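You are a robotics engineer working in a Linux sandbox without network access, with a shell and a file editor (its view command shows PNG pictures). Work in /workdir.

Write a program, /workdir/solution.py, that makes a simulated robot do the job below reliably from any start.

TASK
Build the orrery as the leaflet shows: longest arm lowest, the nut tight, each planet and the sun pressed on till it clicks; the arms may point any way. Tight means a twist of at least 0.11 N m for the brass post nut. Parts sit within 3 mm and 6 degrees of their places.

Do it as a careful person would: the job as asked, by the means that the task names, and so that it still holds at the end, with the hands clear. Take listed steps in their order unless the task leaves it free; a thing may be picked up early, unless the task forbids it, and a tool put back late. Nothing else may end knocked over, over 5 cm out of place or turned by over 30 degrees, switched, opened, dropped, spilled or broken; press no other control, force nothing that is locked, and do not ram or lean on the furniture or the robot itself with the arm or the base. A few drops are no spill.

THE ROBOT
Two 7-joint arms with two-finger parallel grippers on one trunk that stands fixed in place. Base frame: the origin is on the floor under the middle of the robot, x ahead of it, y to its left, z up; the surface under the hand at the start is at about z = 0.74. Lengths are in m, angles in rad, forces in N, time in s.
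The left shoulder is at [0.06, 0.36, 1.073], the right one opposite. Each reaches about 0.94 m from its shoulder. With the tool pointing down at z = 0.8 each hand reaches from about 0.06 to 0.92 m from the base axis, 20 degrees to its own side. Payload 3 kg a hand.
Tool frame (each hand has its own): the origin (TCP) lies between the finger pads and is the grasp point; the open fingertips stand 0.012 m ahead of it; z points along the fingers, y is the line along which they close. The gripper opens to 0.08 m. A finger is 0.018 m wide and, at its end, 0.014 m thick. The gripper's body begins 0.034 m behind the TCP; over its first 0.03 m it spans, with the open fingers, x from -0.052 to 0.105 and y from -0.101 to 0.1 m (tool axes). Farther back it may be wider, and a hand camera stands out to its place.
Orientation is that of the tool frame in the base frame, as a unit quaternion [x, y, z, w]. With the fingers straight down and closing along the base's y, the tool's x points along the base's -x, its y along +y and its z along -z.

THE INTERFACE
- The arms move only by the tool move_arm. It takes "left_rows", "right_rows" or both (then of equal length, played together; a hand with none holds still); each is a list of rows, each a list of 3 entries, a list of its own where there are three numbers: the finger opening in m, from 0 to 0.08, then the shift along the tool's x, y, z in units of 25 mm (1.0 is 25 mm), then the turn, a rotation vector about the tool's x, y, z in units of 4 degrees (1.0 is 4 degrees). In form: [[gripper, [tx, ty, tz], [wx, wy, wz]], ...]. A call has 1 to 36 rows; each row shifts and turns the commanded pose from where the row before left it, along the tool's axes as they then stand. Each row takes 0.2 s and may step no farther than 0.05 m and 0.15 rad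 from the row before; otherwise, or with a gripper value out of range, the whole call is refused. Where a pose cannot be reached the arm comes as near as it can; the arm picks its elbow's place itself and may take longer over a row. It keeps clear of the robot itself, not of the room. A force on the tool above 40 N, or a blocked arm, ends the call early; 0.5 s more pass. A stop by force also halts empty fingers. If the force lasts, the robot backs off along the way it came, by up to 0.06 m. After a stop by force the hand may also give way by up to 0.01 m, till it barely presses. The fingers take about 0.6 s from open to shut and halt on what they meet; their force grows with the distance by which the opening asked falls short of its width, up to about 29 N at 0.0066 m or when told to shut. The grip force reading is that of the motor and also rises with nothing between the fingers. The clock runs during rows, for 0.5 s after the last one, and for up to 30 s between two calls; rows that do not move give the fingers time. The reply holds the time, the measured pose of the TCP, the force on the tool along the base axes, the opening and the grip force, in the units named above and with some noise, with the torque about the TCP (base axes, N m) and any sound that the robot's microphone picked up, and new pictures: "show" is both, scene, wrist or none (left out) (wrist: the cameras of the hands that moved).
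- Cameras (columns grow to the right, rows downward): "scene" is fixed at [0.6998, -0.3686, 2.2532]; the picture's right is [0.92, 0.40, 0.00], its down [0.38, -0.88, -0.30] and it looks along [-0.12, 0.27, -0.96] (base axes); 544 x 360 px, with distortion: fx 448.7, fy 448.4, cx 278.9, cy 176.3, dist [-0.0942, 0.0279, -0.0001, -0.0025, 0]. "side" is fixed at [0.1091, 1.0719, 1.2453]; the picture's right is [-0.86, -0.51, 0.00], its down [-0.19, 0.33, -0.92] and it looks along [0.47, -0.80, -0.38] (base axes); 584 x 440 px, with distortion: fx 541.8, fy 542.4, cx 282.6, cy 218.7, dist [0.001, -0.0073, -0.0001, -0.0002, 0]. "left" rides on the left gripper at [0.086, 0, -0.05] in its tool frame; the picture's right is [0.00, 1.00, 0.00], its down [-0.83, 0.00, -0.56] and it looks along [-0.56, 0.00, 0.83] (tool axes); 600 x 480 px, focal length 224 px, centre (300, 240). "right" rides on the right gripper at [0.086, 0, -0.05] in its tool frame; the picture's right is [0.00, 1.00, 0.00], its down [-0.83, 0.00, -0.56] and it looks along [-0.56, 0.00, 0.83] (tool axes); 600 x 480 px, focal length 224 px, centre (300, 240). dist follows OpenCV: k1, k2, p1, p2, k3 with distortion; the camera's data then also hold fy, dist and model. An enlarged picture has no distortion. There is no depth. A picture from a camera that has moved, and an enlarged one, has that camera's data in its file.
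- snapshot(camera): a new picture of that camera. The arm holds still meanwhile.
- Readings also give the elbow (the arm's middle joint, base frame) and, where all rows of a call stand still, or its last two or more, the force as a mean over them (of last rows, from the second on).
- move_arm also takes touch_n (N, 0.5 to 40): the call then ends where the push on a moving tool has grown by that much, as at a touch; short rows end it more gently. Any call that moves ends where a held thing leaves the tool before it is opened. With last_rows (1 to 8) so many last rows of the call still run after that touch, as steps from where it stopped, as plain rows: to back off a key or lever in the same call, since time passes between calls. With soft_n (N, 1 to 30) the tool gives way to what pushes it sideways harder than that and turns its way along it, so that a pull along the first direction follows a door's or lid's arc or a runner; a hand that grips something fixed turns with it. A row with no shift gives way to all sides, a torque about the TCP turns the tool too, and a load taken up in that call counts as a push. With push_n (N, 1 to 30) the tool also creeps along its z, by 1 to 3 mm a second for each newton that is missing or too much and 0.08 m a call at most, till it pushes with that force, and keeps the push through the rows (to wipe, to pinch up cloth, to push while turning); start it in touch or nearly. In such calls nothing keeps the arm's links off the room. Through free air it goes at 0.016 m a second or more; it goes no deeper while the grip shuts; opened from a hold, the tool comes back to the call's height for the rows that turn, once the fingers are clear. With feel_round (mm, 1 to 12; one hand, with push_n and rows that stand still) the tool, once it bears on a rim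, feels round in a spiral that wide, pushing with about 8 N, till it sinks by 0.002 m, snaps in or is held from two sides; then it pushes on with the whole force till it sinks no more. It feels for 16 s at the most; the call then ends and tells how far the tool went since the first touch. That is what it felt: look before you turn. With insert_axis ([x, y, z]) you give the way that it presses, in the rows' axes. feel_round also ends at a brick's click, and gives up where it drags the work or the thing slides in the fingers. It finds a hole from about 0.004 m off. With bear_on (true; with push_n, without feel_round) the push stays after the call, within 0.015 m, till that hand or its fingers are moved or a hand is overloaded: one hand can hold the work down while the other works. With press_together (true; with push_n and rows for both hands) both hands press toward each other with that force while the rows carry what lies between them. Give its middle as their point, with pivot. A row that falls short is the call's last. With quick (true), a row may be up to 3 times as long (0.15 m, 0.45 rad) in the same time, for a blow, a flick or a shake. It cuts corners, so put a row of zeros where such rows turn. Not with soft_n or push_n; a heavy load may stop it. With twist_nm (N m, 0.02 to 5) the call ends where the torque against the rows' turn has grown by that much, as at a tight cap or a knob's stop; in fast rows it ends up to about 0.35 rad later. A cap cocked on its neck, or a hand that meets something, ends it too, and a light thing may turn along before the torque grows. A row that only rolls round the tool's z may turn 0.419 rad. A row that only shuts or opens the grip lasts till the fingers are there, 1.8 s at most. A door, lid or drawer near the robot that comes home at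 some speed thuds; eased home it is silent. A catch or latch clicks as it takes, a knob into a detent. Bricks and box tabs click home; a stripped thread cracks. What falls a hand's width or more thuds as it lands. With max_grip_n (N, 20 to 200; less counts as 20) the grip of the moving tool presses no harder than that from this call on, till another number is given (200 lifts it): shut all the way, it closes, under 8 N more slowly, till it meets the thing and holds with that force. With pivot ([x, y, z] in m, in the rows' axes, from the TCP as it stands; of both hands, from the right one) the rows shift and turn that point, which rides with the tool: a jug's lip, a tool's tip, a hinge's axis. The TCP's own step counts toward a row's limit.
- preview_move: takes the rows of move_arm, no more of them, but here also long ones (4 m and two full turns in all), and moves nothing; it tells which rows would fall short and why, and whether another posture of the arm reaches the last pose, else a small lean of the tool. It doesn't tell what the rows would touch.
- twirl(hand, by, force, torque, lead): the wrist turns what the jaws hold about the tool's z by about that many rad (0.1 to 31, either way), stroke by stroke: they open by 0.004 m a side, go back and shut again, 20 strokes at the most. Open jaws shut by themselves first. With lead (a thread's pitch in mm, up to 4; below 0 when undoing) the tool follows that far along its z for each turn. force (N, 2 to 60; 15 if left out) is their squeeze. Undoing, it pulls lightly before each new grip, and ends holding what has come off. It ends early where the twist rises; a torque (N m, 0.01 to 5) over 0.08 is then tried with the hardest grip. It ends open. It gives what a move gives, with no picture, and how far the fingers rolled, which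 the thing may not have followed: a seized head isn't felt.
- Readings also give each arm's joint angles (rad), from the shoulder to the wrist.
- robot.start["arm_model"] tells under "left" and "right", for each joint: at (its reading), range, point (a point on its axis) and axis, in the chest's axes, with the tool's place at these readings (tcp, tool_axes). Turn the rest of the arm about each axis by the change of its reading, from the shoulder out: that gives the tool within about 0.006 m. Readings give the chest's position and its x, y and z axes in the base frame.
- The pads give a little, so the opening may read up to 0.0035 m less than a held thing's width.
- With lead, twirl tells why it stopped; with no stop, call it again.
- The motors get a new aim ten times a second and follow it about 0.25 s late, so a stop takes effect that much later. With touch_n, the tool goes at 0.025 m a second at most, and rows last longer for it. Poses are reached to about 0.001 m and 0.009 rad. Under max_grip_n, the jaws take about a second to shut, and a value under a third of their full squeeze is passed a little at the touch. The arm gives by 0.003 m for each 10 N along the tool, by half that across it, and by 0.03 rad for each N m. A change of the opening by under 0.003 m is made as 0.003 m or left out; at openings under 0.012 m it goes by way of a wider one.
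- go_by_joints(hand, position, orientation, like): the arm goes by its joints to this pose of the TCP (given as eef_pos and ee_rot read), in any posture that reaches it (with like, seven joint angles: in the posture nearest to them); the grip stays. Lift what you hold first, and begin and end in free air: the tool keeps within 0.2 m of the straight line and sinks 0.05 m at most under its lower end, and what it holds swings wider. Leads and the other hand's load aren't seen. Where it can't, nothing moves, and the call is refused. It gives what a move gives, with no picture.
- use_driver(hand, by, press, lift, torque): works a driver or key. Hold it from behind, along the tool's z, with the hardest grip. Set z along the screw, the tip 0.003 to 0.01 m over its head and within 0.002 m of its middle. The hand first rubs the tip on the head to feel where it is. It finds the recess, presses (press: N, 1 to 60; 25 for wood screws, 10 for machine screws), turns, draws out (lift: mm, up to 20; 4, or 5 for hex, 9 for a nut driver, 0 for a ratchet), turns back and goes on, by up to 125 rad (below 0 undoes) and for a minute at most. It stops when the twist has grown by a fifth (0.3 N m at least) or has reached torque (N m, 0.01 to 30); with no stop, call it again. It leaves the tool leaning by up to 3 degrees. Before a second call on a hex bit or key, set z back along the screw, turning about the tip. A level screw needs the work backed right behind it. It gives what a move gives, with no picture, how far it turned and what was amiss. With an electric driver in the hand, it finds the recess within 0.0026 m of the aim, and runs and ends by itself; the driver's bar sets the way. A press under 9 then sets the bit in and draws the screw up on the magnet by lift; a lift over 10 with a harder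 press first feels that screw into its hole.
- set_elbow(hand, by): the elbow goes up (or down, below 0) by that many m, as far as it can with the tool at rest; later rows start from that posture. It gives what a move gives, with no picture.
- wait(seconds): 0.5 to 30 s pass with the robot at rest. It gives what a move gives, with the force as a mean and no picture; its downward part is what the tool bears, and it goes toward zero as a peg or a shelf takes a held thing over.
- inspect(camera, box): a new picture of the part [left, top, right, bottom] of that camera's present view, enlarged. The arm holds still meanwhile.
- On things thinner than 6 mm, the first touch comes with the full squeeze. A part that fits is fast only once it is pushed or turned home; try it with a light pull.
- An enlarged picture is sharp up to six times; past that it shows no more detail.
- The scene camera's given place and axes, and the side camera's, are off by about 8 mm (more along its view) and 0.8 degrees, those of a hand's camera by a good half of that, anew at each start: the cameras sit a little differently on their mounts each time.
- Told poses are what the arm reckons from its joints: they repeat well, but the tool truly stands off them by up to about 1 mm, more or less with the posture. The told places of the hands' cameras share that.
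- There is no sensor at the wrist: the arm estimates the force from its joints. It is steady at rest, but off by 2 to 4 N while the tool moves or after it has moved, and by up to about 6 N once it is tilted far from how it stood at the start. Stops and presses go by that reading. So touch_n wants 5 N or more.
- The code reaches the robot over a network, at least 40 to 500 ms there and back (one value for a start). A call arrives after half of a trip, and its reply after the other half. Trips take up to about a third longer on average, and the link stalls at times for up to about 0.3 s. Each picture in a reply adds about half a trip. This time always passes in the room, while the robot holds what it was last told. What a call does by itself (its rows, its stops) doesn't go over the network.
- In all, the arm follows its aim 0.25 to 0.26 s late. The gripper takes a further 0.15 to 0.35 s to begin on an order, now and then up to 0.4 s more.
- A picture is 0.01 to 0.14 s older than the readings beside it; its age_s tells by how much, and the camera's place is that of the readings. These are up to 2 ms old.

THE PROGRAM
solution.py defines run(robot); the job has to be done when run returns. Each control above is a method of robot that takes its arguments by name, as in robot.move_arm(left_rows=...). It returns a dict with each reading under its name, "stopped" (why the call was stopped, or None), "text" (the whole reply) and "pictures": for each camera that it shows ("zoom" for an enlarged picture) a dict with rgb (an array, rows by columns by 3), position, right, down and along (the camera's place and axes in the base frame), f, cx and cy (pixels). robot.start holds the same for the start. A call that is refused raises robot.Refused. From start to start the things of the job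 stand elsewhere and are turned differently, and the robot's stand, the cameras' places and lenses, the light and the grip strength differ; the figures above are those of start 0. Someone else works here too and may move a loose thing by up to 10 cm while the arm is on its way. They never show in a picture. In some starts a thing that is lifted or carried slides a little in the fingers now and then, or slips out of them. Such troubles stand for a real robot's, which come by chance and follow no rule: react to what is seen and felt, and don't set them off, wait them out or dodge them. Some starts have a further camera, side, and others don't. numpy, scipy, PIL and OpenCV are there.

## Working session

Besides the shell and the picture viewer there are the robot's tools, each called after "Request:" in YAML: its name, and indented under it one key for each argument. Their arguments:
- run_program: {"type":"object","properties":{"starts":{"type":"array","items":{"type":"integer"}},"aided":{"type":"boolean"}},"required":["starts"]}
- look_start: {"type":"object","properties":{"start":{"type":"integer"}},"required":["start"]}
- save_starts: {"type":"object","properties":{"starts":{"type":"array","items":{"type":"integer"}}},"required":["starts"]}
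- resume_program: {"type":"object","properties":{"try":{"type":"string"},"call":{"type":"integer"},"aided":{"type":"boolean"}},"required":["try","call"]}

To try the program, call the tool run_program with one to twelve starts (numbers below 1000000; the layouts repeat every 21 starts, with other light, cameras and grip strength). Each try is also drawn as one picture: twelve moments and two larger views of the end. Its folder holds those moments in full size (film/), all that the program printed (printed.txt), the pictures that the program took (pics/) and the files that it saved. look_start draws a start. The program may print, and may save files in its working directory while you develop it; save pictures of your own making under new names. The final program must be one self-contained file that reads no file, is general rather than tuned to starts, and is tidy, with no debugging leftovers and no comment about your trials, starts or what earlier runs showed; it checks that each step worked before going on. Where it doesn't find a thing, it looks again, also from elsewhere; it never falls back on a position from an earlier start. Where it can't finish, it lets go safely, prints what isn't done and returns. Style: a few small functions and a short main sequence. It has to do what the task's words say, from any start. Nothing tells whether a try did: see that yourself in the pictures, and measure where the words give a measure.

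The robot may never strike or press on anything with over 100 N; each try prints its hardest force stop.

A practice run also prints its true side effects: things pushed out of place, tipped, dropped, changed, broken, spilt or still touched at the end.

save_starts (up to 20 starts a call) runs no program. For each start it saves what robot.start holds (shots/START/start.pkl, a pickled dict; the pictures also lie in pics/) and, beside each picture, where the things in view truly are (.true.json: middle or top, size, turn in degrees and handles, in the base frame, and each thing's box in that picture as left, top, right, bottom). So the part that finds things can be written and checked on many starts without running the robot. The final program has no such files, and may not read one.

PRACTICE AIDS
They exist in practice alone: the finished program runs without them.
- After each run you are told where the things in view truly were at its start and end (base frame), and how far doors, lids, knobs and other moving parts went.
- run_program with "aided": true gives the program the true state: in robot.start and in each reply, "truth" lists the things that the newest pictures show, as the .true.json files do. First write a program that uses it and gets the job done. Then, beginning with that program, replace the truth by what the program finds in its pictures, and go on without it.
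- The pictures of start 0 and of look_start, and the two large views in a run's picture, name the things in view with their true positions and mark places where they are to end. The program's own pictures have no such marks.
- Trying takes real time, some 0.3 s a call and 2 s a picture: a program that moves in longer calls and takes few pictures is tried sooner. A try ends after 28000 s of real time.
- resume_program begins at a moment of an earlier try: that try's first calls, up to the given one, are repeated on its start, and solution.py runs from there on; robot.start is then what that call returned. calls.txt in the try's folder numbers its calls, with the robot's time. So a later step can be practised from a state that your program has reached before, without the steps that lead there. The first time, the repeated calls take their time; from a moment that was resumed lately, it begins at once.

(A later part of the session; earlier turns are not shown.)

View /workdir/view/a.png

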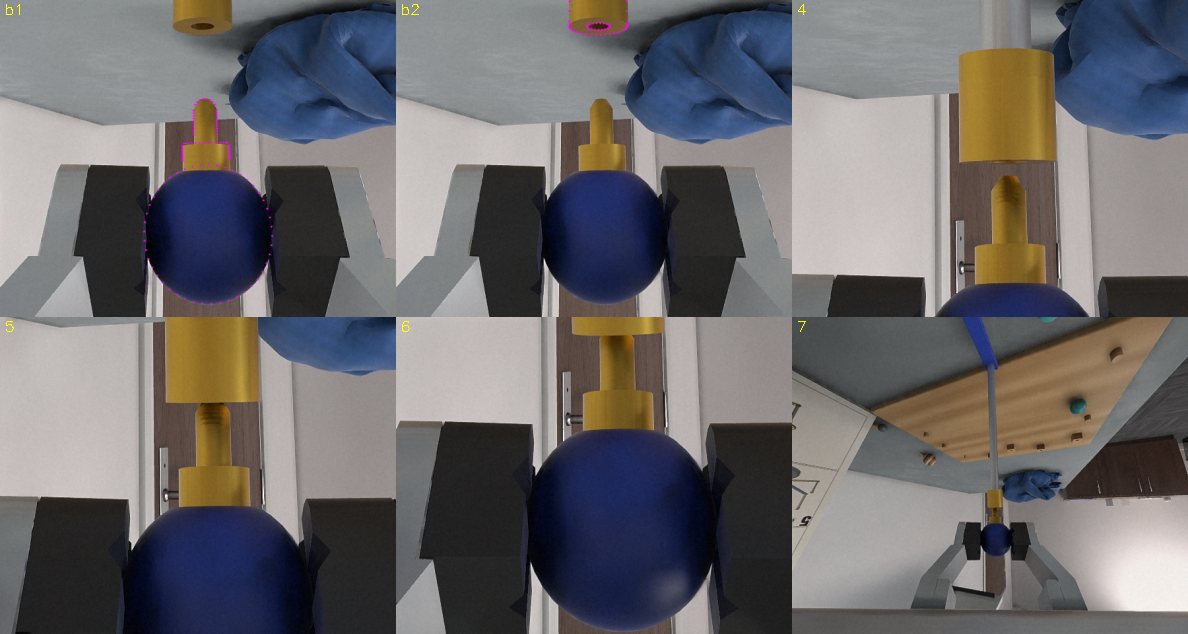

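```bash
cd /workdir; ls; wc -l src/* exp/* tools/*
```

```text
__pycache__
exp
pics
runs
shots
solution.py
src
start0
tools
view
    90 src/10_geometry.py
    84 src/20_view.py
   146 src/30_hand.py
    60 src/40_calib.py
    27 exp/common1.txt
    58 exp/common2.txt
    51 exp/e1.py
    85 exp/e10.py
    70 exp/e11.py
    84 exp/e12.py
    60 exp/e2.py
    80 exp/e3.py
    68 exp/e4.py
    78 exp/e5.py
    14 exp/e6.py
    79 exp/e7.py
    68 exp/e8.py
    67 exp/e9.py
    26 exp/geo.py
     6 tools/build.sh
    24 tools/cal1.py
    22 tools/cal2.py
    22 tools/cal3.py
     1 tools/cal_left0.npy
   380 tools/core.py
    37 tools/dev.py
    13 tools/geo1.py
    63 tools/geo2.py
    14 tools/grip1.py
    56 tools/lib0.py
     3 tools/log.sh
    12 tools/montage.py
    25 tools/ortho.py
    19 tools/rl.py
     4 tools/saved.py
     3 tools/show.py
    10 tools/truth_table.py
    69 tools/vis0.py
  2078 total
```

```bash
cd /workdir; cat src/10_geometry.py src/20_view.py src/30_hand.py
```

```text
"""Builds the orrery: arms, nut, sun, planets and ring, in the leaflet's order."""
from dataclasses import dataclass

import cv2
import numpy as np
from numpy.linalg import norm
from scipy.spatial.transform import Rotation

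UP = np.array([0.0, 0.0, 1.0])
TOOL_DOWN = np.diag([-1.0, 1.0, -1.0])
CAMERA_AT = np.array([0.086, 0.0, -0.05])
CAMERA_AXES = np.array([[0.0, -0.8269, -0.5623], [1.0, 0.0, 0.0], [0.0, -0.5623, 0.8269]])

TABLE_Z, TRAY_Z = 0.740, 0.749
DIAL_Z, DIAL_RINGS = 0.759, (0.0647, 0.0446)
COLLAR_Z, SHOULDER_Z, POST_Z = 0.780, 0.869, 0.881


class Failed(Exception):
    """A step did not work."""


# ---------------------------------------------------------------- geometry

def unit(v):
    return v / norm(v, axis=-1, keepdims=True)


def turn(rotvec):
    return cv2.Rodrigues(np.array(rotvec, float))[0]


def rotvec(R):
    return Rotation.from_matrix(R).as_rotvec()


def wrap(degrees):
    return (degrees + 180) % 360 - 180


def heading(v):
    return np.degrees(np.arctan2(v[1], v[0]))


def toward(degrees):
    a = np.radians(degrees)
    return np.stack([np.cos(a), np.sin(a), 0 * a], -1)


def at_height(p, z):
    return np.array([p[0], p[1], z])


def swing(a, b):
    """The shortest turn, as a rotation vector, that takes direction a to b."""
    axis = np.cross(a, b)
    return axis / max(norm(axis), 1e-12) * np.arctan2(norm(axis), a @ b)


def tool(yaw, pitch=0.0):
    """Fingers down, the camera facing yaw; a pitch leans the fingertips that way too."""
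    return turn(UP * np.radians(yaw)) @ turn([0, -np.radians(pitch), 0]) @ TOOL_DOWN


def line(a, b, n=12):
    return np.linspace(a, b, n)


def arc(centre, axis, radius, eye, start=-180, end=180, n=40):
    """Points of a circle; angle 0 is the side that faces the eye."""
    d = eye - centre
    u = unit(d - axis * (d @ axis) + 1e-9)
    a = np.radians(np.linspace(start, end, n))[:, None]
    return centre + radius * (np.cos(a) * u + np.sin(a) * np.cross(axis, u))


def flanks(a, b, radius, eye, n=10):
    """The two outlines of a rod from a to b."""
    left, right = (arc(a, unit(b - a), radius, eye, side, side, 1)[0] - a
                   for side in np.degrees(np.arccos(radius / norm(np.cross(eye - a, unit(b - a))))) * np.array([1, -1]))
    return [line(a, b, n) + left, line(b, a, n) + right]


def outline(centre, radius, eye, n=48):
    """The outline of a ball."""
    d = eye - centre
    k = (radius / norm(d)) ** 2
    return arc(centre + k * d, unit(d), radius * np.sqrt(1 - k), centre + [0.3, 0.5, 0.8], n=n)


# ---------------------------------------------------------------- pictures

class View:
    """A picture with its camera."""

    def __init__(self, picture, mount):
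        self.rgb = picture["rgb"]
        self.tone = np.sqrt(cv2.GaussianBlur(self.rgb.astype(np.float32), (0, 0), 0.7) + 4)
        u, _, vt = np.linalg.svd(np.column_stack([picture[k] for k in ("right", "down", "along")]))
        self.told = np.array(picture["position"]), u @ vt
        self.f = picture["f"]
        self.centre = np.array([picture["cx"], picture["cy"]]) - 0.5
        self.remount(mount)

    def remount(self, mount):
        """Corrects the camera's told pose by a shift and a turn in its own axes."""
        self.eye = self.told[0] + self.told[1] @ mount[:3]
        self.axes = self.told[1] @ turn(mount[3:])
        return self

    def pixel(self, points):
        v = (points - self.eye) @ self.axes
        return self.centre + self.f * v[..., :2] / np.maximum(v[..., 2:], 1e-3)

    def ray(self, pixels):
        d = (np.asarray(pixels, float) - self.centre) / self.f
        return unit(np.concatenate([d, np.ones_like(d[..., :1])], -1) @ self.axes.T)

    def on_level(self, pixels, z):
        d = self.ray(pixels)
        return self.eye + d * (z - self.eye[2]) / d[..., 2:]

    def inside(self, pixels, margin=3):
        return ((pixels > margin) & (pixels < np.array(self.rgb.shape[1::-1]) - 1 - margin)).all(-1)


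def sample(image, pixels):
    flat = pixels.reshape(-1, pixels.shape[-2], 2).astype(np.float32)
    values = cv2.remap(image, flat, None, cv2.INTER_LINEAR, borderMode=cv2.BORDER_REPLICATE)
    return values.reshape(pixels.shape[:-1] + image.shape[2:])


def nearest_edges(view, curve, reach, bright_line=False):
    """Searches across a curve for edges: their pixels, their normals and their weights."""
    pixels = view.pixel(curve)
    along = unit(np.gradient(pixels, axis=0) + 1e-9)
    across = along[:, ::-1] * [1, -1]
    steps = np.arange(-reach - 2, reach + 2.1, 0.5)
    probes = pixels[:, None] + steps[:, None] * across[:, None]
    profile = sum(sample(view.tone, probes + k * along[:, None]) for k in (-1.5, 0, 1.5)) / 3
    if bright_line:
        strength, steps = (2 * profile[:, 4:-4] - profile[:, :-8] - profile[:, 8:])[..., :2].sum(-1), steps[4:-4]
    else:
        strength, steps = norm(profile[:, 4:] - profile[:, :-4], axis=-1), steps[2:-2]
    before, here, after = strength[:, :-2], strength[:, 1:-1], strength[:, 2:]
    peaks = here * ((here >= before) & (here > after)) * np.exp(-0.5 * (steps[1:-1] / reach) ** 2)
    best = np.arange(len(pixels)), peaks.argmax(1)
    a, b, c = before[best], here[best], after[best]
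    offset = steps[1:-1][best[1]] + 0.25 * np.clip((a - c) / np.minimum(a - 2 * b + c, -1e-6), -1, 1)
    return pixels + offset[:, None] * across, across, np.clip(peaks[best] - 0.2, 0, 1) * view.inside(pixels)


def fit_edges(model, guess, spread, reaches=(10, 6, 3, 2)):
    """Fits model(x), a list of (view, curve), to the edges; gives x and the share of matched points."""
    guess, spread = np.array(guess, float), spread * np.ones(len(guess))
    z = np.zeros(len(guess))
    for reach in reaches:
        found = [nearest_edges(view, curve, reach, *kind) for view, curve, *kind in model(guess + z * spread)]
        edges, normals, weights = (np.concatenate(column) for column in zip(*found))

        def misses(z):
            pixels = np.concatenate([view.pixel(curve) for view, curve, *_ in model(guess + z * spread)])
            return ((pixels - edges) * normals).sum(1)

        miss, step = misses(z), np.zeros(len(z))
        slope = np.column_stack([(misses(z + e * 1e-3) - miss) / 1e-3 for e in np.eye(len(z))])
        for k in range(8):
            left = miss + slope @ step
            w = weights / (1 + (left / max(0.5, 0.5 * reach * 0.7 ** k)) ** 2)
            step -= np.linalg.solve(slope.T @ (slope * w[:, None]) + np.eye(len(z)), slope.T @ (w * left) + z + step)
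        z = z + step
    return guess + z * spread, float(np.mean(np.minimum(2 * weights, 1) * (abs(left) < 1.3)))


# ---------------------------------------------------------------- the hands

class Linkage:
    """The joints of one arm; postures come in stacks, one to a row."""

    def __init__(self, start, side):
        model = start["arm_model"][side]
        chest, axes = np.array(start["chest position"]), np.array(start["chest axes"])
        self.zero, self.limits = np.array(model["at"]), np.array(model["range"]).T
        self.points = chest + np.array(model["point"] + [model["tcp"]]) @ axes
        self.axes = unit(np.array(model["axis"]) @ axes)
        self.tool = (np.array(model["tool_axes"]) @ axes).T
        self.sign = 1 if side == "left" else -1

    def forward(self, q):
        """The joints' points followed by the TCP, the joints' axes, and the tool's axes."""
        R, points, axes = np.eye(3)[None], [np.tile(self.points[0], (len(q), 1))], []
        for k, axis in enumerate(self.axes):
            R = R @ Rotation.from_rotvec(axis * (q - self.zero)[:, k:k + 1]).as_matrix()
            axes.append(R @ axis)
            points.append(points[-1] + R @ (self.points[k + 1] - self.points[k]))
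        return np.stack(points, 1), np.stack(axes, 1), R @ self.tool

    def solve(self, p, R):
        """Postures with the elbow upright for these poses, and how far they stay off the joints' ends."""
        bearing = np.radians(heading((p - self.points[0]).T))
        twist = np.arctan2(-R[:, 1, 0] - R[:, 0, 1], R[:, 1, 1] - R[:, 0, 0])
        roll = (self.sign * (twist - bearing) + 1.25 * np.pi) % (2 * np.pi) - 1.25 * np.pi
        q = np.column_stack([-self.sign * bearing] + [np.full(len(p), a) for a in (0, 0, 2.0, 0, 1.1)] + [roll])
        for _ in range(24):
            points, axes, now = self.forward(q)
            miss = np.hstack([p - points[:, 7], 0.2 * rotvec(R @ now.transpose(0, 2, 1))])
            slope = np.concatenate([np.cross(axes, points[:, 7:] - points[:, :7]), 0.2 * axes], 2)
            slope[:, 2] = 0
            step = np.linalg.solve(slope @ slope.transpose(0, 2, 1) + 1e-4 * np.eye(7), slope @ miss[..., None])[..., 0]
            q = q + step / np.maximum(1, abs(step).max(1, keepdims=True) / 0.4)
        room = np.minimum(q - self.limits[0], self.limits[1] - q).min(1)
        straight = q[:, 3] - 0.6
        return q, np.where(norm(miss, axis=1) < 0.001, np.minimum(room, straight), -1)


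class Hand:
    """One arm with its gripper and its camera."""

    def __init__(self, robot, side):
        self.robot, self.side = robot, side
        self.sign = 1 if side == "left" else -1
        self.linkage = Linkage(robot.start, side)
        self.mount = np.zeros(6)
        self.opening = 0.08
        self.read(robot.start, lost=True)

    def read(self, reply, lost=False):
        """Takes in a reply; lost says that the commanded pose is no longer known."""
        self.reply = reply
        self.at = np.array(reply[self.side + "_eef_pos"])
        self.axes = Rotation.from_quat(reply[self.side + "_ee_rot"]).as_matrix()
        self.width = reply[self.side + "_gripper_width"]
        self.joints = np.array(reply[self.side + "_joint angles"])
        self.force = np.array(reply[self.side + "_contact_force"])
        if lost or reply["stopped"] or norm(self.aim[0] - self.at) > 0.004:
            self.aim = self.at, self.axes
        return reply

    def path(self, p, R, speed):
        """Poses on the straight way to (p, R)."""
        p0, R0 = self.aim
        w = rotvec(R @ R0.T)
        n = int(max(norm(p - p0) / (0.2 * speed), norm(w) / 0.1)) + 1
        return [(p0 + (p - p0) * s, turn(w * s) @ R0) for s in np.arange(1, n + 1) / n]

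    def rows(self, poses):
        """Rows to these poses, in the steps that the robot resolves; moves the aim along."""
        (p0, R0), rows = self.aim, []
        for p1, R1 in poses:
            shift, twist = np.round(R0.T @ (p1 - p0), 4), 2 * np.round(rotvec(R0.T @ R1) / 2, 4)
            rows.append([self.opening, list(shift / 0.025), list(twist / np.radians(4))])
            self.aim = p0, R0 = p0 + R0 @ shift, R0 @ turn(twist)
        return rows

    def play(self, poses, **options):
        """Goes through the poses; tells why it stopped early, if it did."""
        for k in range(0, len(poses), 36):
            reply = self.robot.move_arm(**{self.side + "_rows": self.rows(poses[k:k + 36])}, **options)
            self.read(reply, lost="push_n" in options or "soft_n" in options)
            if reply["stopped"]:
                return reply["stopped"]
        return None

    def move(self, p, R=None, speed=0.22, **options):
        return self.play(self.path(p, self.aim[1] if R is None else R, speed), **options)

    def swing_to(self, p, R, q):
        reply = self.robot.go_by_joints(hand=self.side, position=list(p), like=list(q),
                                        orientation=list(Rotation.from_matrix(R).as_quat()))
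        self.aim = p, R
        if self.read(reply)["stopped"]:
            raise Failed(reply["stopped"])

    def travel(self, p, R, level):
        """Up to the level, across, and down to the pose."""
        over = at_height(p, max(level, p[2]))
        q, room = self.linkage.solve(np.array([over, p]), np.array([R, R]))
        if room.min() < 0.03:
            raise Failed(f"the {self.side} hand cannot reach {np.round(p, 3)}")
        if self.at[2] < level - 0.005:
            self.move(at_height(self.at, level))
        self.swing_to(over, R, q[0])
        if (p[2] < level and self.move(p)) or norm(self.at - p) > 0.006:
            raise Failed(f"the {self.side} hand did not get to {np.round(p, 3)}")

    def settle(self, p, tolerance=0.0004):
        """Nudges the aim until the tool is at p."""
        for _ in range(5):
            if norm(self.at - p) < tolerance:
                break
            self.move(self.aim[0] + 0.8 * (p - self.at))

    def grip(self, opening, **options):
        self.opening = float(np.clip(opening, 0, 0.08))
        self.play([self.aim] * 2, **options)
        return self.width

    def look(self, point=None, zoom=1.0):
        """A picture, enlarged round the point."""
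        if point is None:
            return View(self.robot.snapshot(camera=self.side)["pictures"][self.side], self.mount)
        axes = self.axes @ CAMERA_AXES
        v = (point - self.at - self.axes @ CAMERA_AT - axes @ self.mount[:3]) @ axes
        half = np.array([300, 240]) / zoom
        middle = np.clip([300, 240] + 223.5 * v[:2] / v[2], half, [600, 480] - half)
        box = [int(round(b)) for b in (*(middle - half), *(middle + half))]
        return View(self.robot.inspect(camera=self.side, box=box)["pictures"]["zoom"], self.mount)


def viewpoint(point, distance, elevation, yaw, pitch=0.0):
    """The tool's pose from which its camera looks down at the point by that elevation."""
    R = tool(yaw, pitch)
    e = np.radians(elevation)
    return point - distance * (np.cos(e) * toward(yaw) - np.sin(e) * UP) - R @ CAMERA_AT, R


def park(hand):
    hand.travel(np.array([0.33, 0.36 * hand.sign, 1.10]), tool(0), 1.05)
```

```bash
cd /workdir; cat src/40_calib.py tools/dev.py tools/build.sh; cat exp/common2.txt; cat exp/e12.py
```

```text
def dial_rings(view, centre):
    return [(view, arc(centre, UP, radius, view.eye, n=80), True) for radius in DIAL_RINGS]


def find_dial(view, guess):
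    """The dial's middle as one picture shows it."""
    grid = np.stack(np.meshgrid(*[np.arange(-0.02, 0.0201, 0.001)] * 2, [0.0]), -1).reshape(-1, 1, 3)
    glow = view.tone[..., :2].sum(-1)
    glow = cv2.GaussianBlur(glow, (0, 0), 2) - cv2.GaussianBlur(glow, (0, 0), 5)
    best = -np.inf, guess
    for dz in np.arange(-0.012, 0.0121, 0.003):
        rings = np.concatenate([curve for _, curve, _ in dial_rings(view, guess + dz * UP)])
        score = np.minimum(sample(glow, view.pixel(rings + grid)), 1.5).mean(1)
        if score.max() > best[0]:
            best = score.max(), guess + dz * UP + grid[score.argmax(), 0]
    return fit_edges(lambda x: dial_rings(view, x), best[1], 0.003, (5, 3, 2))


def pad_edges(view, at, width):
    """The edges of the finger pads that the hand's own camera sees."""
    axes, x, back, tip = view.told[1] @ CAMERA_AXES.T, 0.0086, -0.0054, 0.0099
    edges = []
    for side in (1, -1):
        near, far, rim = side * (width / 2 + np.array([0.002, 0.0075, 0.0092]))
        edges += [line([x, rim, back + 0.001], [x, rim, tip - 0.001]), line([x, near, tip], [x, far, tip]),
                  line([-x, near, back], [-x, far, back])]
    return [(view, at + edge @ axes.T) for edge in edges]


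def calibrate(hand, post):
    """Finds how the hand's camera sits on its mount, from the dial and from its own fingers."""
    dial, views, fingers = at_height(post, DIAL_Z), [], []
    for yaw, pitch, elevation, distance in ((60, 0, 70, 0.29), (-110, 0, 70, 0.29), (-60, 25, 45, 0.36),
                                            (-20, -25, 80, 0.29), (0, 0, 62, 0.31)):
        hand.travel(*viewpoint(dial, distance, elevation, yaw * hand.sign, pitch), 0.98)
        views.append(hand.look(dial, 2.5))
    for opening, zoom in ((0.02, 3), (0.07, 2)):
        hand.grip(opening)
        fingers.append((hand.look(hand.at, zoom), hand.at, hand.width))
    seen = [(view, centre) for view in views for centre, match in [find_dial(view, dial)] if match > 0.6]
    if len(seen) < 4:
        raise Failed("the stand's dial is not in view")

    def rings(x):
        return [ring for view, _ in seen for ring in dial_rings(view.remount(x[:6]), x[6:])]

    def rings_and_pads(x):
        return rings(x) + [edge for view, *pose in fingers for edge in pad_edges(view.remount(x[:6]), *pose)]

    equations = np.vstack([np.hstack([-view.told[1], np.eye(3)[:, :2]]) for view, _ in seen])
    x = np.linalg.lstsq(equations, np.concatenate([centre - DIAL_Z * UP for _, centre in seen]), rcond=None)[0]
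    spread = np.array([0.005] * 3 + [0.01] * 3 + [0.003] * 2 + [0.0003])
    x, _ = fit_edges(rings, [*x[:3], 0, 0, 0, *x[3:], DIAL_Z], spread, (6, 4, 3))
    x, match = fit_edges(rings_and_pads, x, spread, (16, 10, 6, 3, 2))
    if match < 0.7:
        raise Failed(f"the {hand.side} camera could not be calibrated")
    hand.mount = x[:6]
    return at_height(x[6:], POST_Z)



# ================= development harness (not part of the final program)
import pickle, time as _time
np.set_printoptions(precision=4, suppress=True, linewidth=170)
class Spy:
    def __init__(s, robot):
        s._r = robot; s.n = 0; s.pic = 0; s.start = robot.start; s.Refused = robot.Refused; s.truth = robot.start.get('truth'); s.t = robot.start['t']
    def __getattr__(s, name):
        f = getattr(s._r, name)
        def call(**kw):
            r = f(**kw); s.n += 1; s.t = r.get('t', s.t)
            if r.get('truth'): s.truth = r['truth']
            extra = [l for l in r['text'].split('\n') if not l.startswith(('t:', 'left_', 'right_', 'chest', 'left joints', 'right joints', 'truth')) and 'times; it has' not in l and l.strip()]
            opts = {k: (v if not k.endswith('rows') or k == 'last_rows' else len(v)) for k, v in kw.items()}
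            if name in ('inspect', 'snapshot'):
                s.pic += 1; print(f'#{s.n} pic{s.pic}', name, opts, extra or '')
            elif 'left_eef_pos' in r:
                h = kw.get('hand') or ('left' if 'left_rows' in kw else 'right')
                print(f'#{s.n} t={s.t}', name, opts, r[h + '_eef_pos'], 'F', r[h + '_contact_force'], 'w', r[h + '_gripper_width'], r[h + '_finger_force'], extra or '')
            else: print(f'#{s.n}', name, opts, extra)
            return r
        return call
    def true(s, name):
        return next(t for t in s.truth if name in t['name'])
def quiet(): print(' ' * 2100)
MOUNT0 = dict(left=[-0.002375,-0.002492,0.008468,-0.001559,0.002179,0.002186], right=[-0.002067,0.000375,-0.00022,0.003822,-0.008509,-0.001462])
def hands0(robot):
    print('start keys', list(robot.start.keys())[-8:])
    if 'arm_model' not in robot.start:
        robot.start = dict(robot.start, arm_model=pickle.load(open('/workdir/shots/0/start.pkl', 'rb'))['arm_model'])
    hs = [Hand(robot, s) for s in ('left', 'right')]
    for h in hs: h.mount = np.array(MOUNT0[h.side]); h.opening = min(0.08, h.width)
    return hs
def run(robot):
    try: go(Spy(robot))
    except (Failed, robot.Refused) as e: print('FAILED', repr(e))
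    finally: quiet()
#!/bin/bash
# build.sh [experiment]  -> solution.py
cd /workdir
if [ -z "$1" ]; then cat src/*.py > solution.py; else cat src/*.py tools/dev.py exp/$1.py > solution.py; fi
cat src/*.py > tools/core.py
python3 -m py_compile solution.py
ARMS=dict(neptune=(0.223,0.118),uranus=(0.199,0.107),saturn=(0.164,0.094),jupiter=(0.124,0.080),mars=(0.098,0.077),earth=(0.078,0.064),venus=(0.058,0.053),mercury=(0.040,0.044))
def brass(view):
    r,g,b=cv2.GaussianBlur(view.rgb.astype(np.float32),(0,0),1).transpose(2,0,1)+5
    return np.clip((np.minimum(r,1.25*g)-b)/(r+g+b)*6-1.1,0,1)
def socket_model(v,top,ax=UP):
    return [(v,arc(top,ax,0.0055,v.eye,70,290,24)),(v,arc(top,ax,0.0021,v.eye,n=20)),(v,arc(top-0.012*ax,ax,0.0055,v.eye,-80,80,12))]+[(v,c) for c in flanks(top-0.001*ax,top-0.011*ax,0.0055,v.eye,6)]
def hub_model(v,top,ax=UP):
    return [(v,arc(top,ax,0.0129,v.eye,60,300)),(v,arc(top,ax,0.0051,v.eye,n=30)),(v,arc(top-0.011*ax,ax,0.0129,v.eye,-70,70,20))]
def shift_search(v,curves,reach):
    gx,gy=[cv2.Sobel(cv2.GaussianBlur(v.tone,(0,0),1.2),-1,*d) for d in((1,0),(0,1))]
    px=[v.pixel(c) for c in curves]; n=np.concatenate([unit(np.gradient(p,axis=0))[:,::-1]*[1,-1] for p in px]); px=np.concatenate(px)
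    g=np.stack(np.meshgrid(*[np.arange(-reach,reach+1,1.5)]*2),-1).reshape(-1,1,2)
    s=np.minimum(norm(sample(gx,px+g)*n[:,:1]+sample(gy,px+g)*n[:,1:],axis=-1),4).mean(1)
    return g[s.argmax(),0]
def locate(v,model,guess,reach=40):
    d=shift_search(v,[m[1] for m in model(v,guess)],reach)
    p=v.on_level(v.pixel(guess)+d,guess[2])
    x,m=fit_edges(lambda x:model(v,x),p,np.array([0.002,0.002,0.0002]),(5,3,2))
    print('  located',x,'moved',(x-guess)*1000,m); return x
def in_hand_hub(h,sock_t,hub_t):
    # hub on the sphere about the held socket
    g=h.at+h.axes@hub_t; v=h.look(g,6); d=shift_search(v,[m[1] for m in hub_model(v,g)],80)
    s=h.at+h.axes@sock_t; rad=norm(hub_t-sock_t)
    def on_sphere(u):
        r=v.ray(u); b=(s-v.eye)@r; return v.eye+r*(b+np.sqrt(b*b-norm(s-v.eye)**2+rad**2))
    u,m=fit_edges(lambda u:hub_model(v,on_sphere(u)),v.pixel(g)+d,3,(5,3,2))
    t=h.axes.T@(on_sphere(u)-h.at); print('  hub in hand',t*1000,'was',hub_t*1000,m); return t
def mount(robot,h,name,yaw_pick,direction,k,post):
    ln,ht=ARMS[name]; t=robot.true(name+' arm'); d=toward(t['yaw']); c=np.array(t['centre'])
    s=at_height(c+d*(ln/2+0.0035),t['foot_top_z'][1])
    h.travel(s+0.06*UP,tool(yaw_pick),0.98); h.grip(0.03)
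    s=locate(h.look(s,6),socket_model,s)
    h.move(s-0.003*UP,speed=0.08); h.grip(0)
    sock_t=h.axes.T@(s-h.at); hub_t=h.axes.T@(s-d*ln-(ht-0.011)*UP-h.at)
    h.move(at_height(h.at,0.91+ht),speed=0.12)
    R=tool(yaw_pick+direction-t['yaw']); goal=post+(0.011+0.02)*UP
    h.travel(goal-R@hub_t,R,0.91+ht)
    t1=in_hand_hub(h,sock_t,hub_t)
    h.move(post+0.014*UP-R@t1,speed=0.03)
    st=h.move(at_height(post,COLLAR_Z+0.011*(k+1)-0.004)-R@t1,speed=0.05,touch_n=7)
    print('MOUNT',name,'hub top at',h.at+h.axes@t1,'expected',COLLAR_Z+0.011*(k+1))
    h.grip(0.02); h.move(at_height(h.at,0.98))

def rod_model(v,a,b,r,ends=(1,1)):
    ax=unit(b-a); cs=flanks(a+0.1*(b-a),b-0.1*(b-a),r,v.eye,10)
    for p,sgn,on in ((a,-1,ends[0]),(b,1,ends[1])):
        if on: cs.append(arc(p,ax,r,v.eye,110,250,14) if (v.eye-p)@ax*sgn>0 else arc(p,ax,r,v.eye,-70,70,14))
    return [(v,c) for c in cs]
def nut_model(v,foot,ax):
    return rod_model(v,foot,foot+0.030*ax,0.0108)+rod_model(v,foot+0.033*ax,foot+0.0405*ax,0.003,(0,1))
def ball_model(v,c,ax,r):
    return [(v,outline(c,r,v.eye))]+rod_model(v,c+(r+0.0005)*ax,c+(r+0.0035)*ax,0.004,(0,1))+rod_model(v,c+(r+0.0045)*ax,c+(r+0.0095)*ax,0.002,(0,0))+[(v,arc(c+(r+0.009)*ax,unit(v.eye-c),0.002,c+ax,-60,60,8))]
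def save(name,v,model):
    im=v.rgb.copy()
    for m in model:
        for u in v.pixel(m[1]):
            if np.all(abs(u)<3000): cv2.circle(im,tuple(np.round(u*16).astype(int)),14,(255,0,255),-1,cv2.LINE_AA,4)
    cv2.imwrite(name+'.png',im[:,:,::-1])
ARMS=dict(neptune=(0.223,0.118),uranus=(0.199,0.107),saturn=(0.164,0.094),jupiter=(0.124,0.080),mars=(0.098,0.077),earth=(0.078,0.064),venus=(0.058,0.053),mercury=(0.040,0.044))
def brass(view):
    r,g,b=cv2.GaussianBlur(view.rgb.astype(np.float32),(0,0),1).transpose(2,0,1)+5
    return np.clip((np.minimum(r,1.25*g)-b)/(r+g+b)*6-1.1,0,1)
def socket_model(v,top,ax=UP):
    return [(v,arc(top,ax,0.0055,v.eye,70,290,24)),(v,arc(top,ax,0.0021,v.eye,n=20)),(v,arc(top-0.012*ax,ax,0.0055,v.eye,-80,80,12))]+[(v,c) for c in flanks(top-0.001*ax,top-0.011*ax,0.0055,v.eye,6)]
def hub_model(v,top,ax=UP):
    return [(v,arc(top,ax,0.0129,v.eye,60,300)),(v,arc(top,ax,0.0051,v.eye,n=30)),(v,arc(top-0.011*ax,ax,0.0129,v.eye,-70,70,20))]
def shift_search(v,curves,reach):
    gx,gy=[cv2.Sobel(cv2.GaussianBlur(v.tone,(0,0),1.2),-1,*d) for d in((1,0),(0,1))]
    px=[v.pixel(c) for c in curves]; n=np.concatenate([unit(np.gradient(p,axis=0))[:,::-1]*[1,-1] for p in px]); px=np.concatenate(px)
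    g=np.stack(np.meshgrid(*[np.arange(-reach,reach+1,1.5)]*2),-1).reshape(-1,1,2)
    s=np.minimum(norm(sample(gx,px+g)*n[:,:1]+sample(gy,px+g)*n[:,1:],axis=-1),4).mean(1)
    return g[s.argmax(),0]
def locate(v,model,guess,reach=40):
    d=shift_search(v,[m[1] for m in model(v,guess)],reach)
    p=v.on_level(v.pixel(guess)+d,guess[2])
    x,m=fit_edges(lambda x:model(v,x),p,np.array([0.002,0.002,0.0002]),(5,3,2))
    print('  located',x,'moved',(x-guess)*1000,m); return x
def in_hand_hub(h,sock_t,hub_t):
    # hub on the sphere about the held socket
    g=h.at+h.axes@hub_t; v=h.look(g,6); d=shift_search(v,[m[1] for m in hub_model(v,g)],80)
    s=h.at+h.axes@sock_t; rad=norm(hub_t-sock_t)
    def on_sphere(u):
        r=v.ray(u); b=(s-v.eye)@r; return v.eye+r*(b+np.sqrt(b*b-norm(s-v.eye)**2+rad**2))
    u,m=fit_edges(lambda u:hub_model(v,on_sphere(u)),v.pixel(g)+d,3,(5,3,2))
    t=h.axes.T@(on_sphere(u)-h.at); print('  hub in hand',t*1000,'was',hub_t*1000,m); return t
def mount(robot,h,name,yaw_pick,direction,k,post):
    ln,ht=ARMS[name]; t=robot.true(name+' arm'); d=toward(t['yaw']); c=np.array(t['centre'])
    s=at_height(c+d*(ln/2+0.0035),t['foot_top_z'][1])
    h.travel(s+0.06*UP,tool(yaw_pick),0.98); h.grip(0.03)
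    s=locate(h.look(s,6),socket_model,s)
    h.move(s-0.003*UP,speed=0.08); h.grip(0)
    sock_t=h.axes.T@(s-h.at); hub_t=h.axes.T@(s-d*ln-(ht-0.011)*UP-h.at)
    h.move(at_height(h.at,0.91+ht),speed=0.12)
    R=tool(yaw_pick+direction-t['yaw']); goal=post+(0.011+0.02)*UP
    h.travel(goal-R@hub_t,R,0.91+ht)
    t1=in_hand_hub(h,sock_t,hub_t)
    h.move(post+0.014*UP-R@t1,speed=0.03)
    st=h.move(at_height(post,COLLAR_Z+0.011*(k+1)-0.004)-R@t1,speed=0.05,touch_n=7)
    print('MOUNT',name,'hub top at',h.at+h.axes@t1,'expected',COLLAR_Z+0.011*(k+1))
    h.grip(0.02); h.move(at_height(h.at,0.98))

def rod_model(v,a,b,r,ends=(1,1)):
    ax=unit(b-a); cs=flanks(a+0.1*(b-a),b-0.1*(b-a),r,v.eye,10)
    for p,sgn,on in ((a,-1,ends[0]),(b,1,ends[1])):
        if on: cs.append(arc(p,ax,r,v.eye,110,250,14) if (v.eye-p)@ax*sgn>0 else arc(p,ax,r,v.eye,-70,70,14))
    return [(v,c) for c in cs]
def nut_model(v,foot,ax):
    return rod_model(v,foot,foot+0.030*ax,0.0108)+rod_model(v,foot+0.033*ax,foot+0.0405*ax,0.003,(0,1))
def ball_model(v,c,ax,r):
    return [(v,outline(c,r,v.eye))]+rod_model(v,c+(r+0.0005)*ax,c+(r+0.0035)*ax,0.004,(0,1))+rod_model(v,c+(r+0.0045)*ax,c+(r+0.0095)*ax,0.002,(0,0))+[(v,arc(c+(r+0.009)*ax,unit(v.eye-c),0.002,c+ax,-60,60,8))]
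def save(name,v,model):
    im=v.rgb.copy()
    for m in model:
        for u in v.pixel(m[1]):
            if np.all(abs(u)<3000): cv2.circle(im,tuple(np.round(u*16).astype(int)),14,(255,0,255),-1,cv2.LINE_AA,4)
    cv2.imwrite(name+'.png',im[:,:,::-1])
def sph(t,h): return np.sin(np.radians(t))*toward(h)-np.cos(np.radians(t))*UP
def find(v,model,g,reach=60):
    return v.on_level(v.pixel(g)+shift_search(v,[m[1] for m in model(g)],reach),g[2])
def go(robot):
    L,Rr=hands0(robot); post=np.array([0.4783,0.0765,POST_Z]); park(L)
    h=Rr; r=0.0105; hd=-32; c=np.array([0.703,-0.304,0.7505]); R=tool(hd+180,-30)
    h.travel(c-0.05*R[:,2],R,1.0); h.grip(0.032); v=h.look(c,6)
    c=find(v,lambda g:ball_model(v,g,sph(64,hd),r),c)
    f=lambda x:ball_model(v,x[:3],sph(64,x[3]),r)
    x,m=fit_edges(f,[*c,hd],np.array([.002,.002,.00003,10]),(16,10,5,3,2)); print('ball',x,m); save('b0',v,f(x)); c=x[:3]; hd=x[3]
    R=tool(hd+180,-30); h.move(c+0.0056*UP,R,speed=0.04,touch_n=10); h.grip(0)
    ct=h.axes.T@(c-h.at); ct[1]=0; ax=h.axes.T@sph(64,hd)
    h.move(at_height(h.at,0.97))
    t=robot.true('neptune arm'); s=at_height(post+0.223*toward(t['yaw']),0.897)
    R=tool(70,34); h.travel(s+(r+0.025)*UP-R@ct,R,0.975)
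    v=h.look(h.at+h.axes@ct-0.012*UP,4)
    f=lambda x:ball_model(v,h.at+h.axes@x[:3],h.axes@turn([x[3],x[4],0])@ax,r)
    x,m=fit_edges(f,[*ct,0,0],np.array([.002,.0002,.002,.1,.1]),(16,10,5,3,2)); print('in hand',x,ct,m); save('b1',v,f(x))
    ct=x[:3]; ax=turn([x[3],x[4],0])@ax; print('axis',h.axes@ax)
    s=locate(v,socket_model,s,60); save('b2',v,socket_model(v,s))
    R=turn(swing(R@ax,-UP))@R; tip=ct+(r+0.011)*ax
    h.move(s+0.002*UP-R@tip,R,speed=0.02); h.look(s,6)
    print(h.move(s-0.009*UP-R@tip,speed=0.01,touch_n=5),(h.at+h.axes@tip-s)*1000); h.look(s,6)
    for k in range(7):
        h.move(h.aim[0]-0.0015*UP,speed=0.01); print('PRESS',(h.at+h.axes@tip-s)*1000,h.force)
    h.look(s,6); print(robot.true('stand')); h.look()
```

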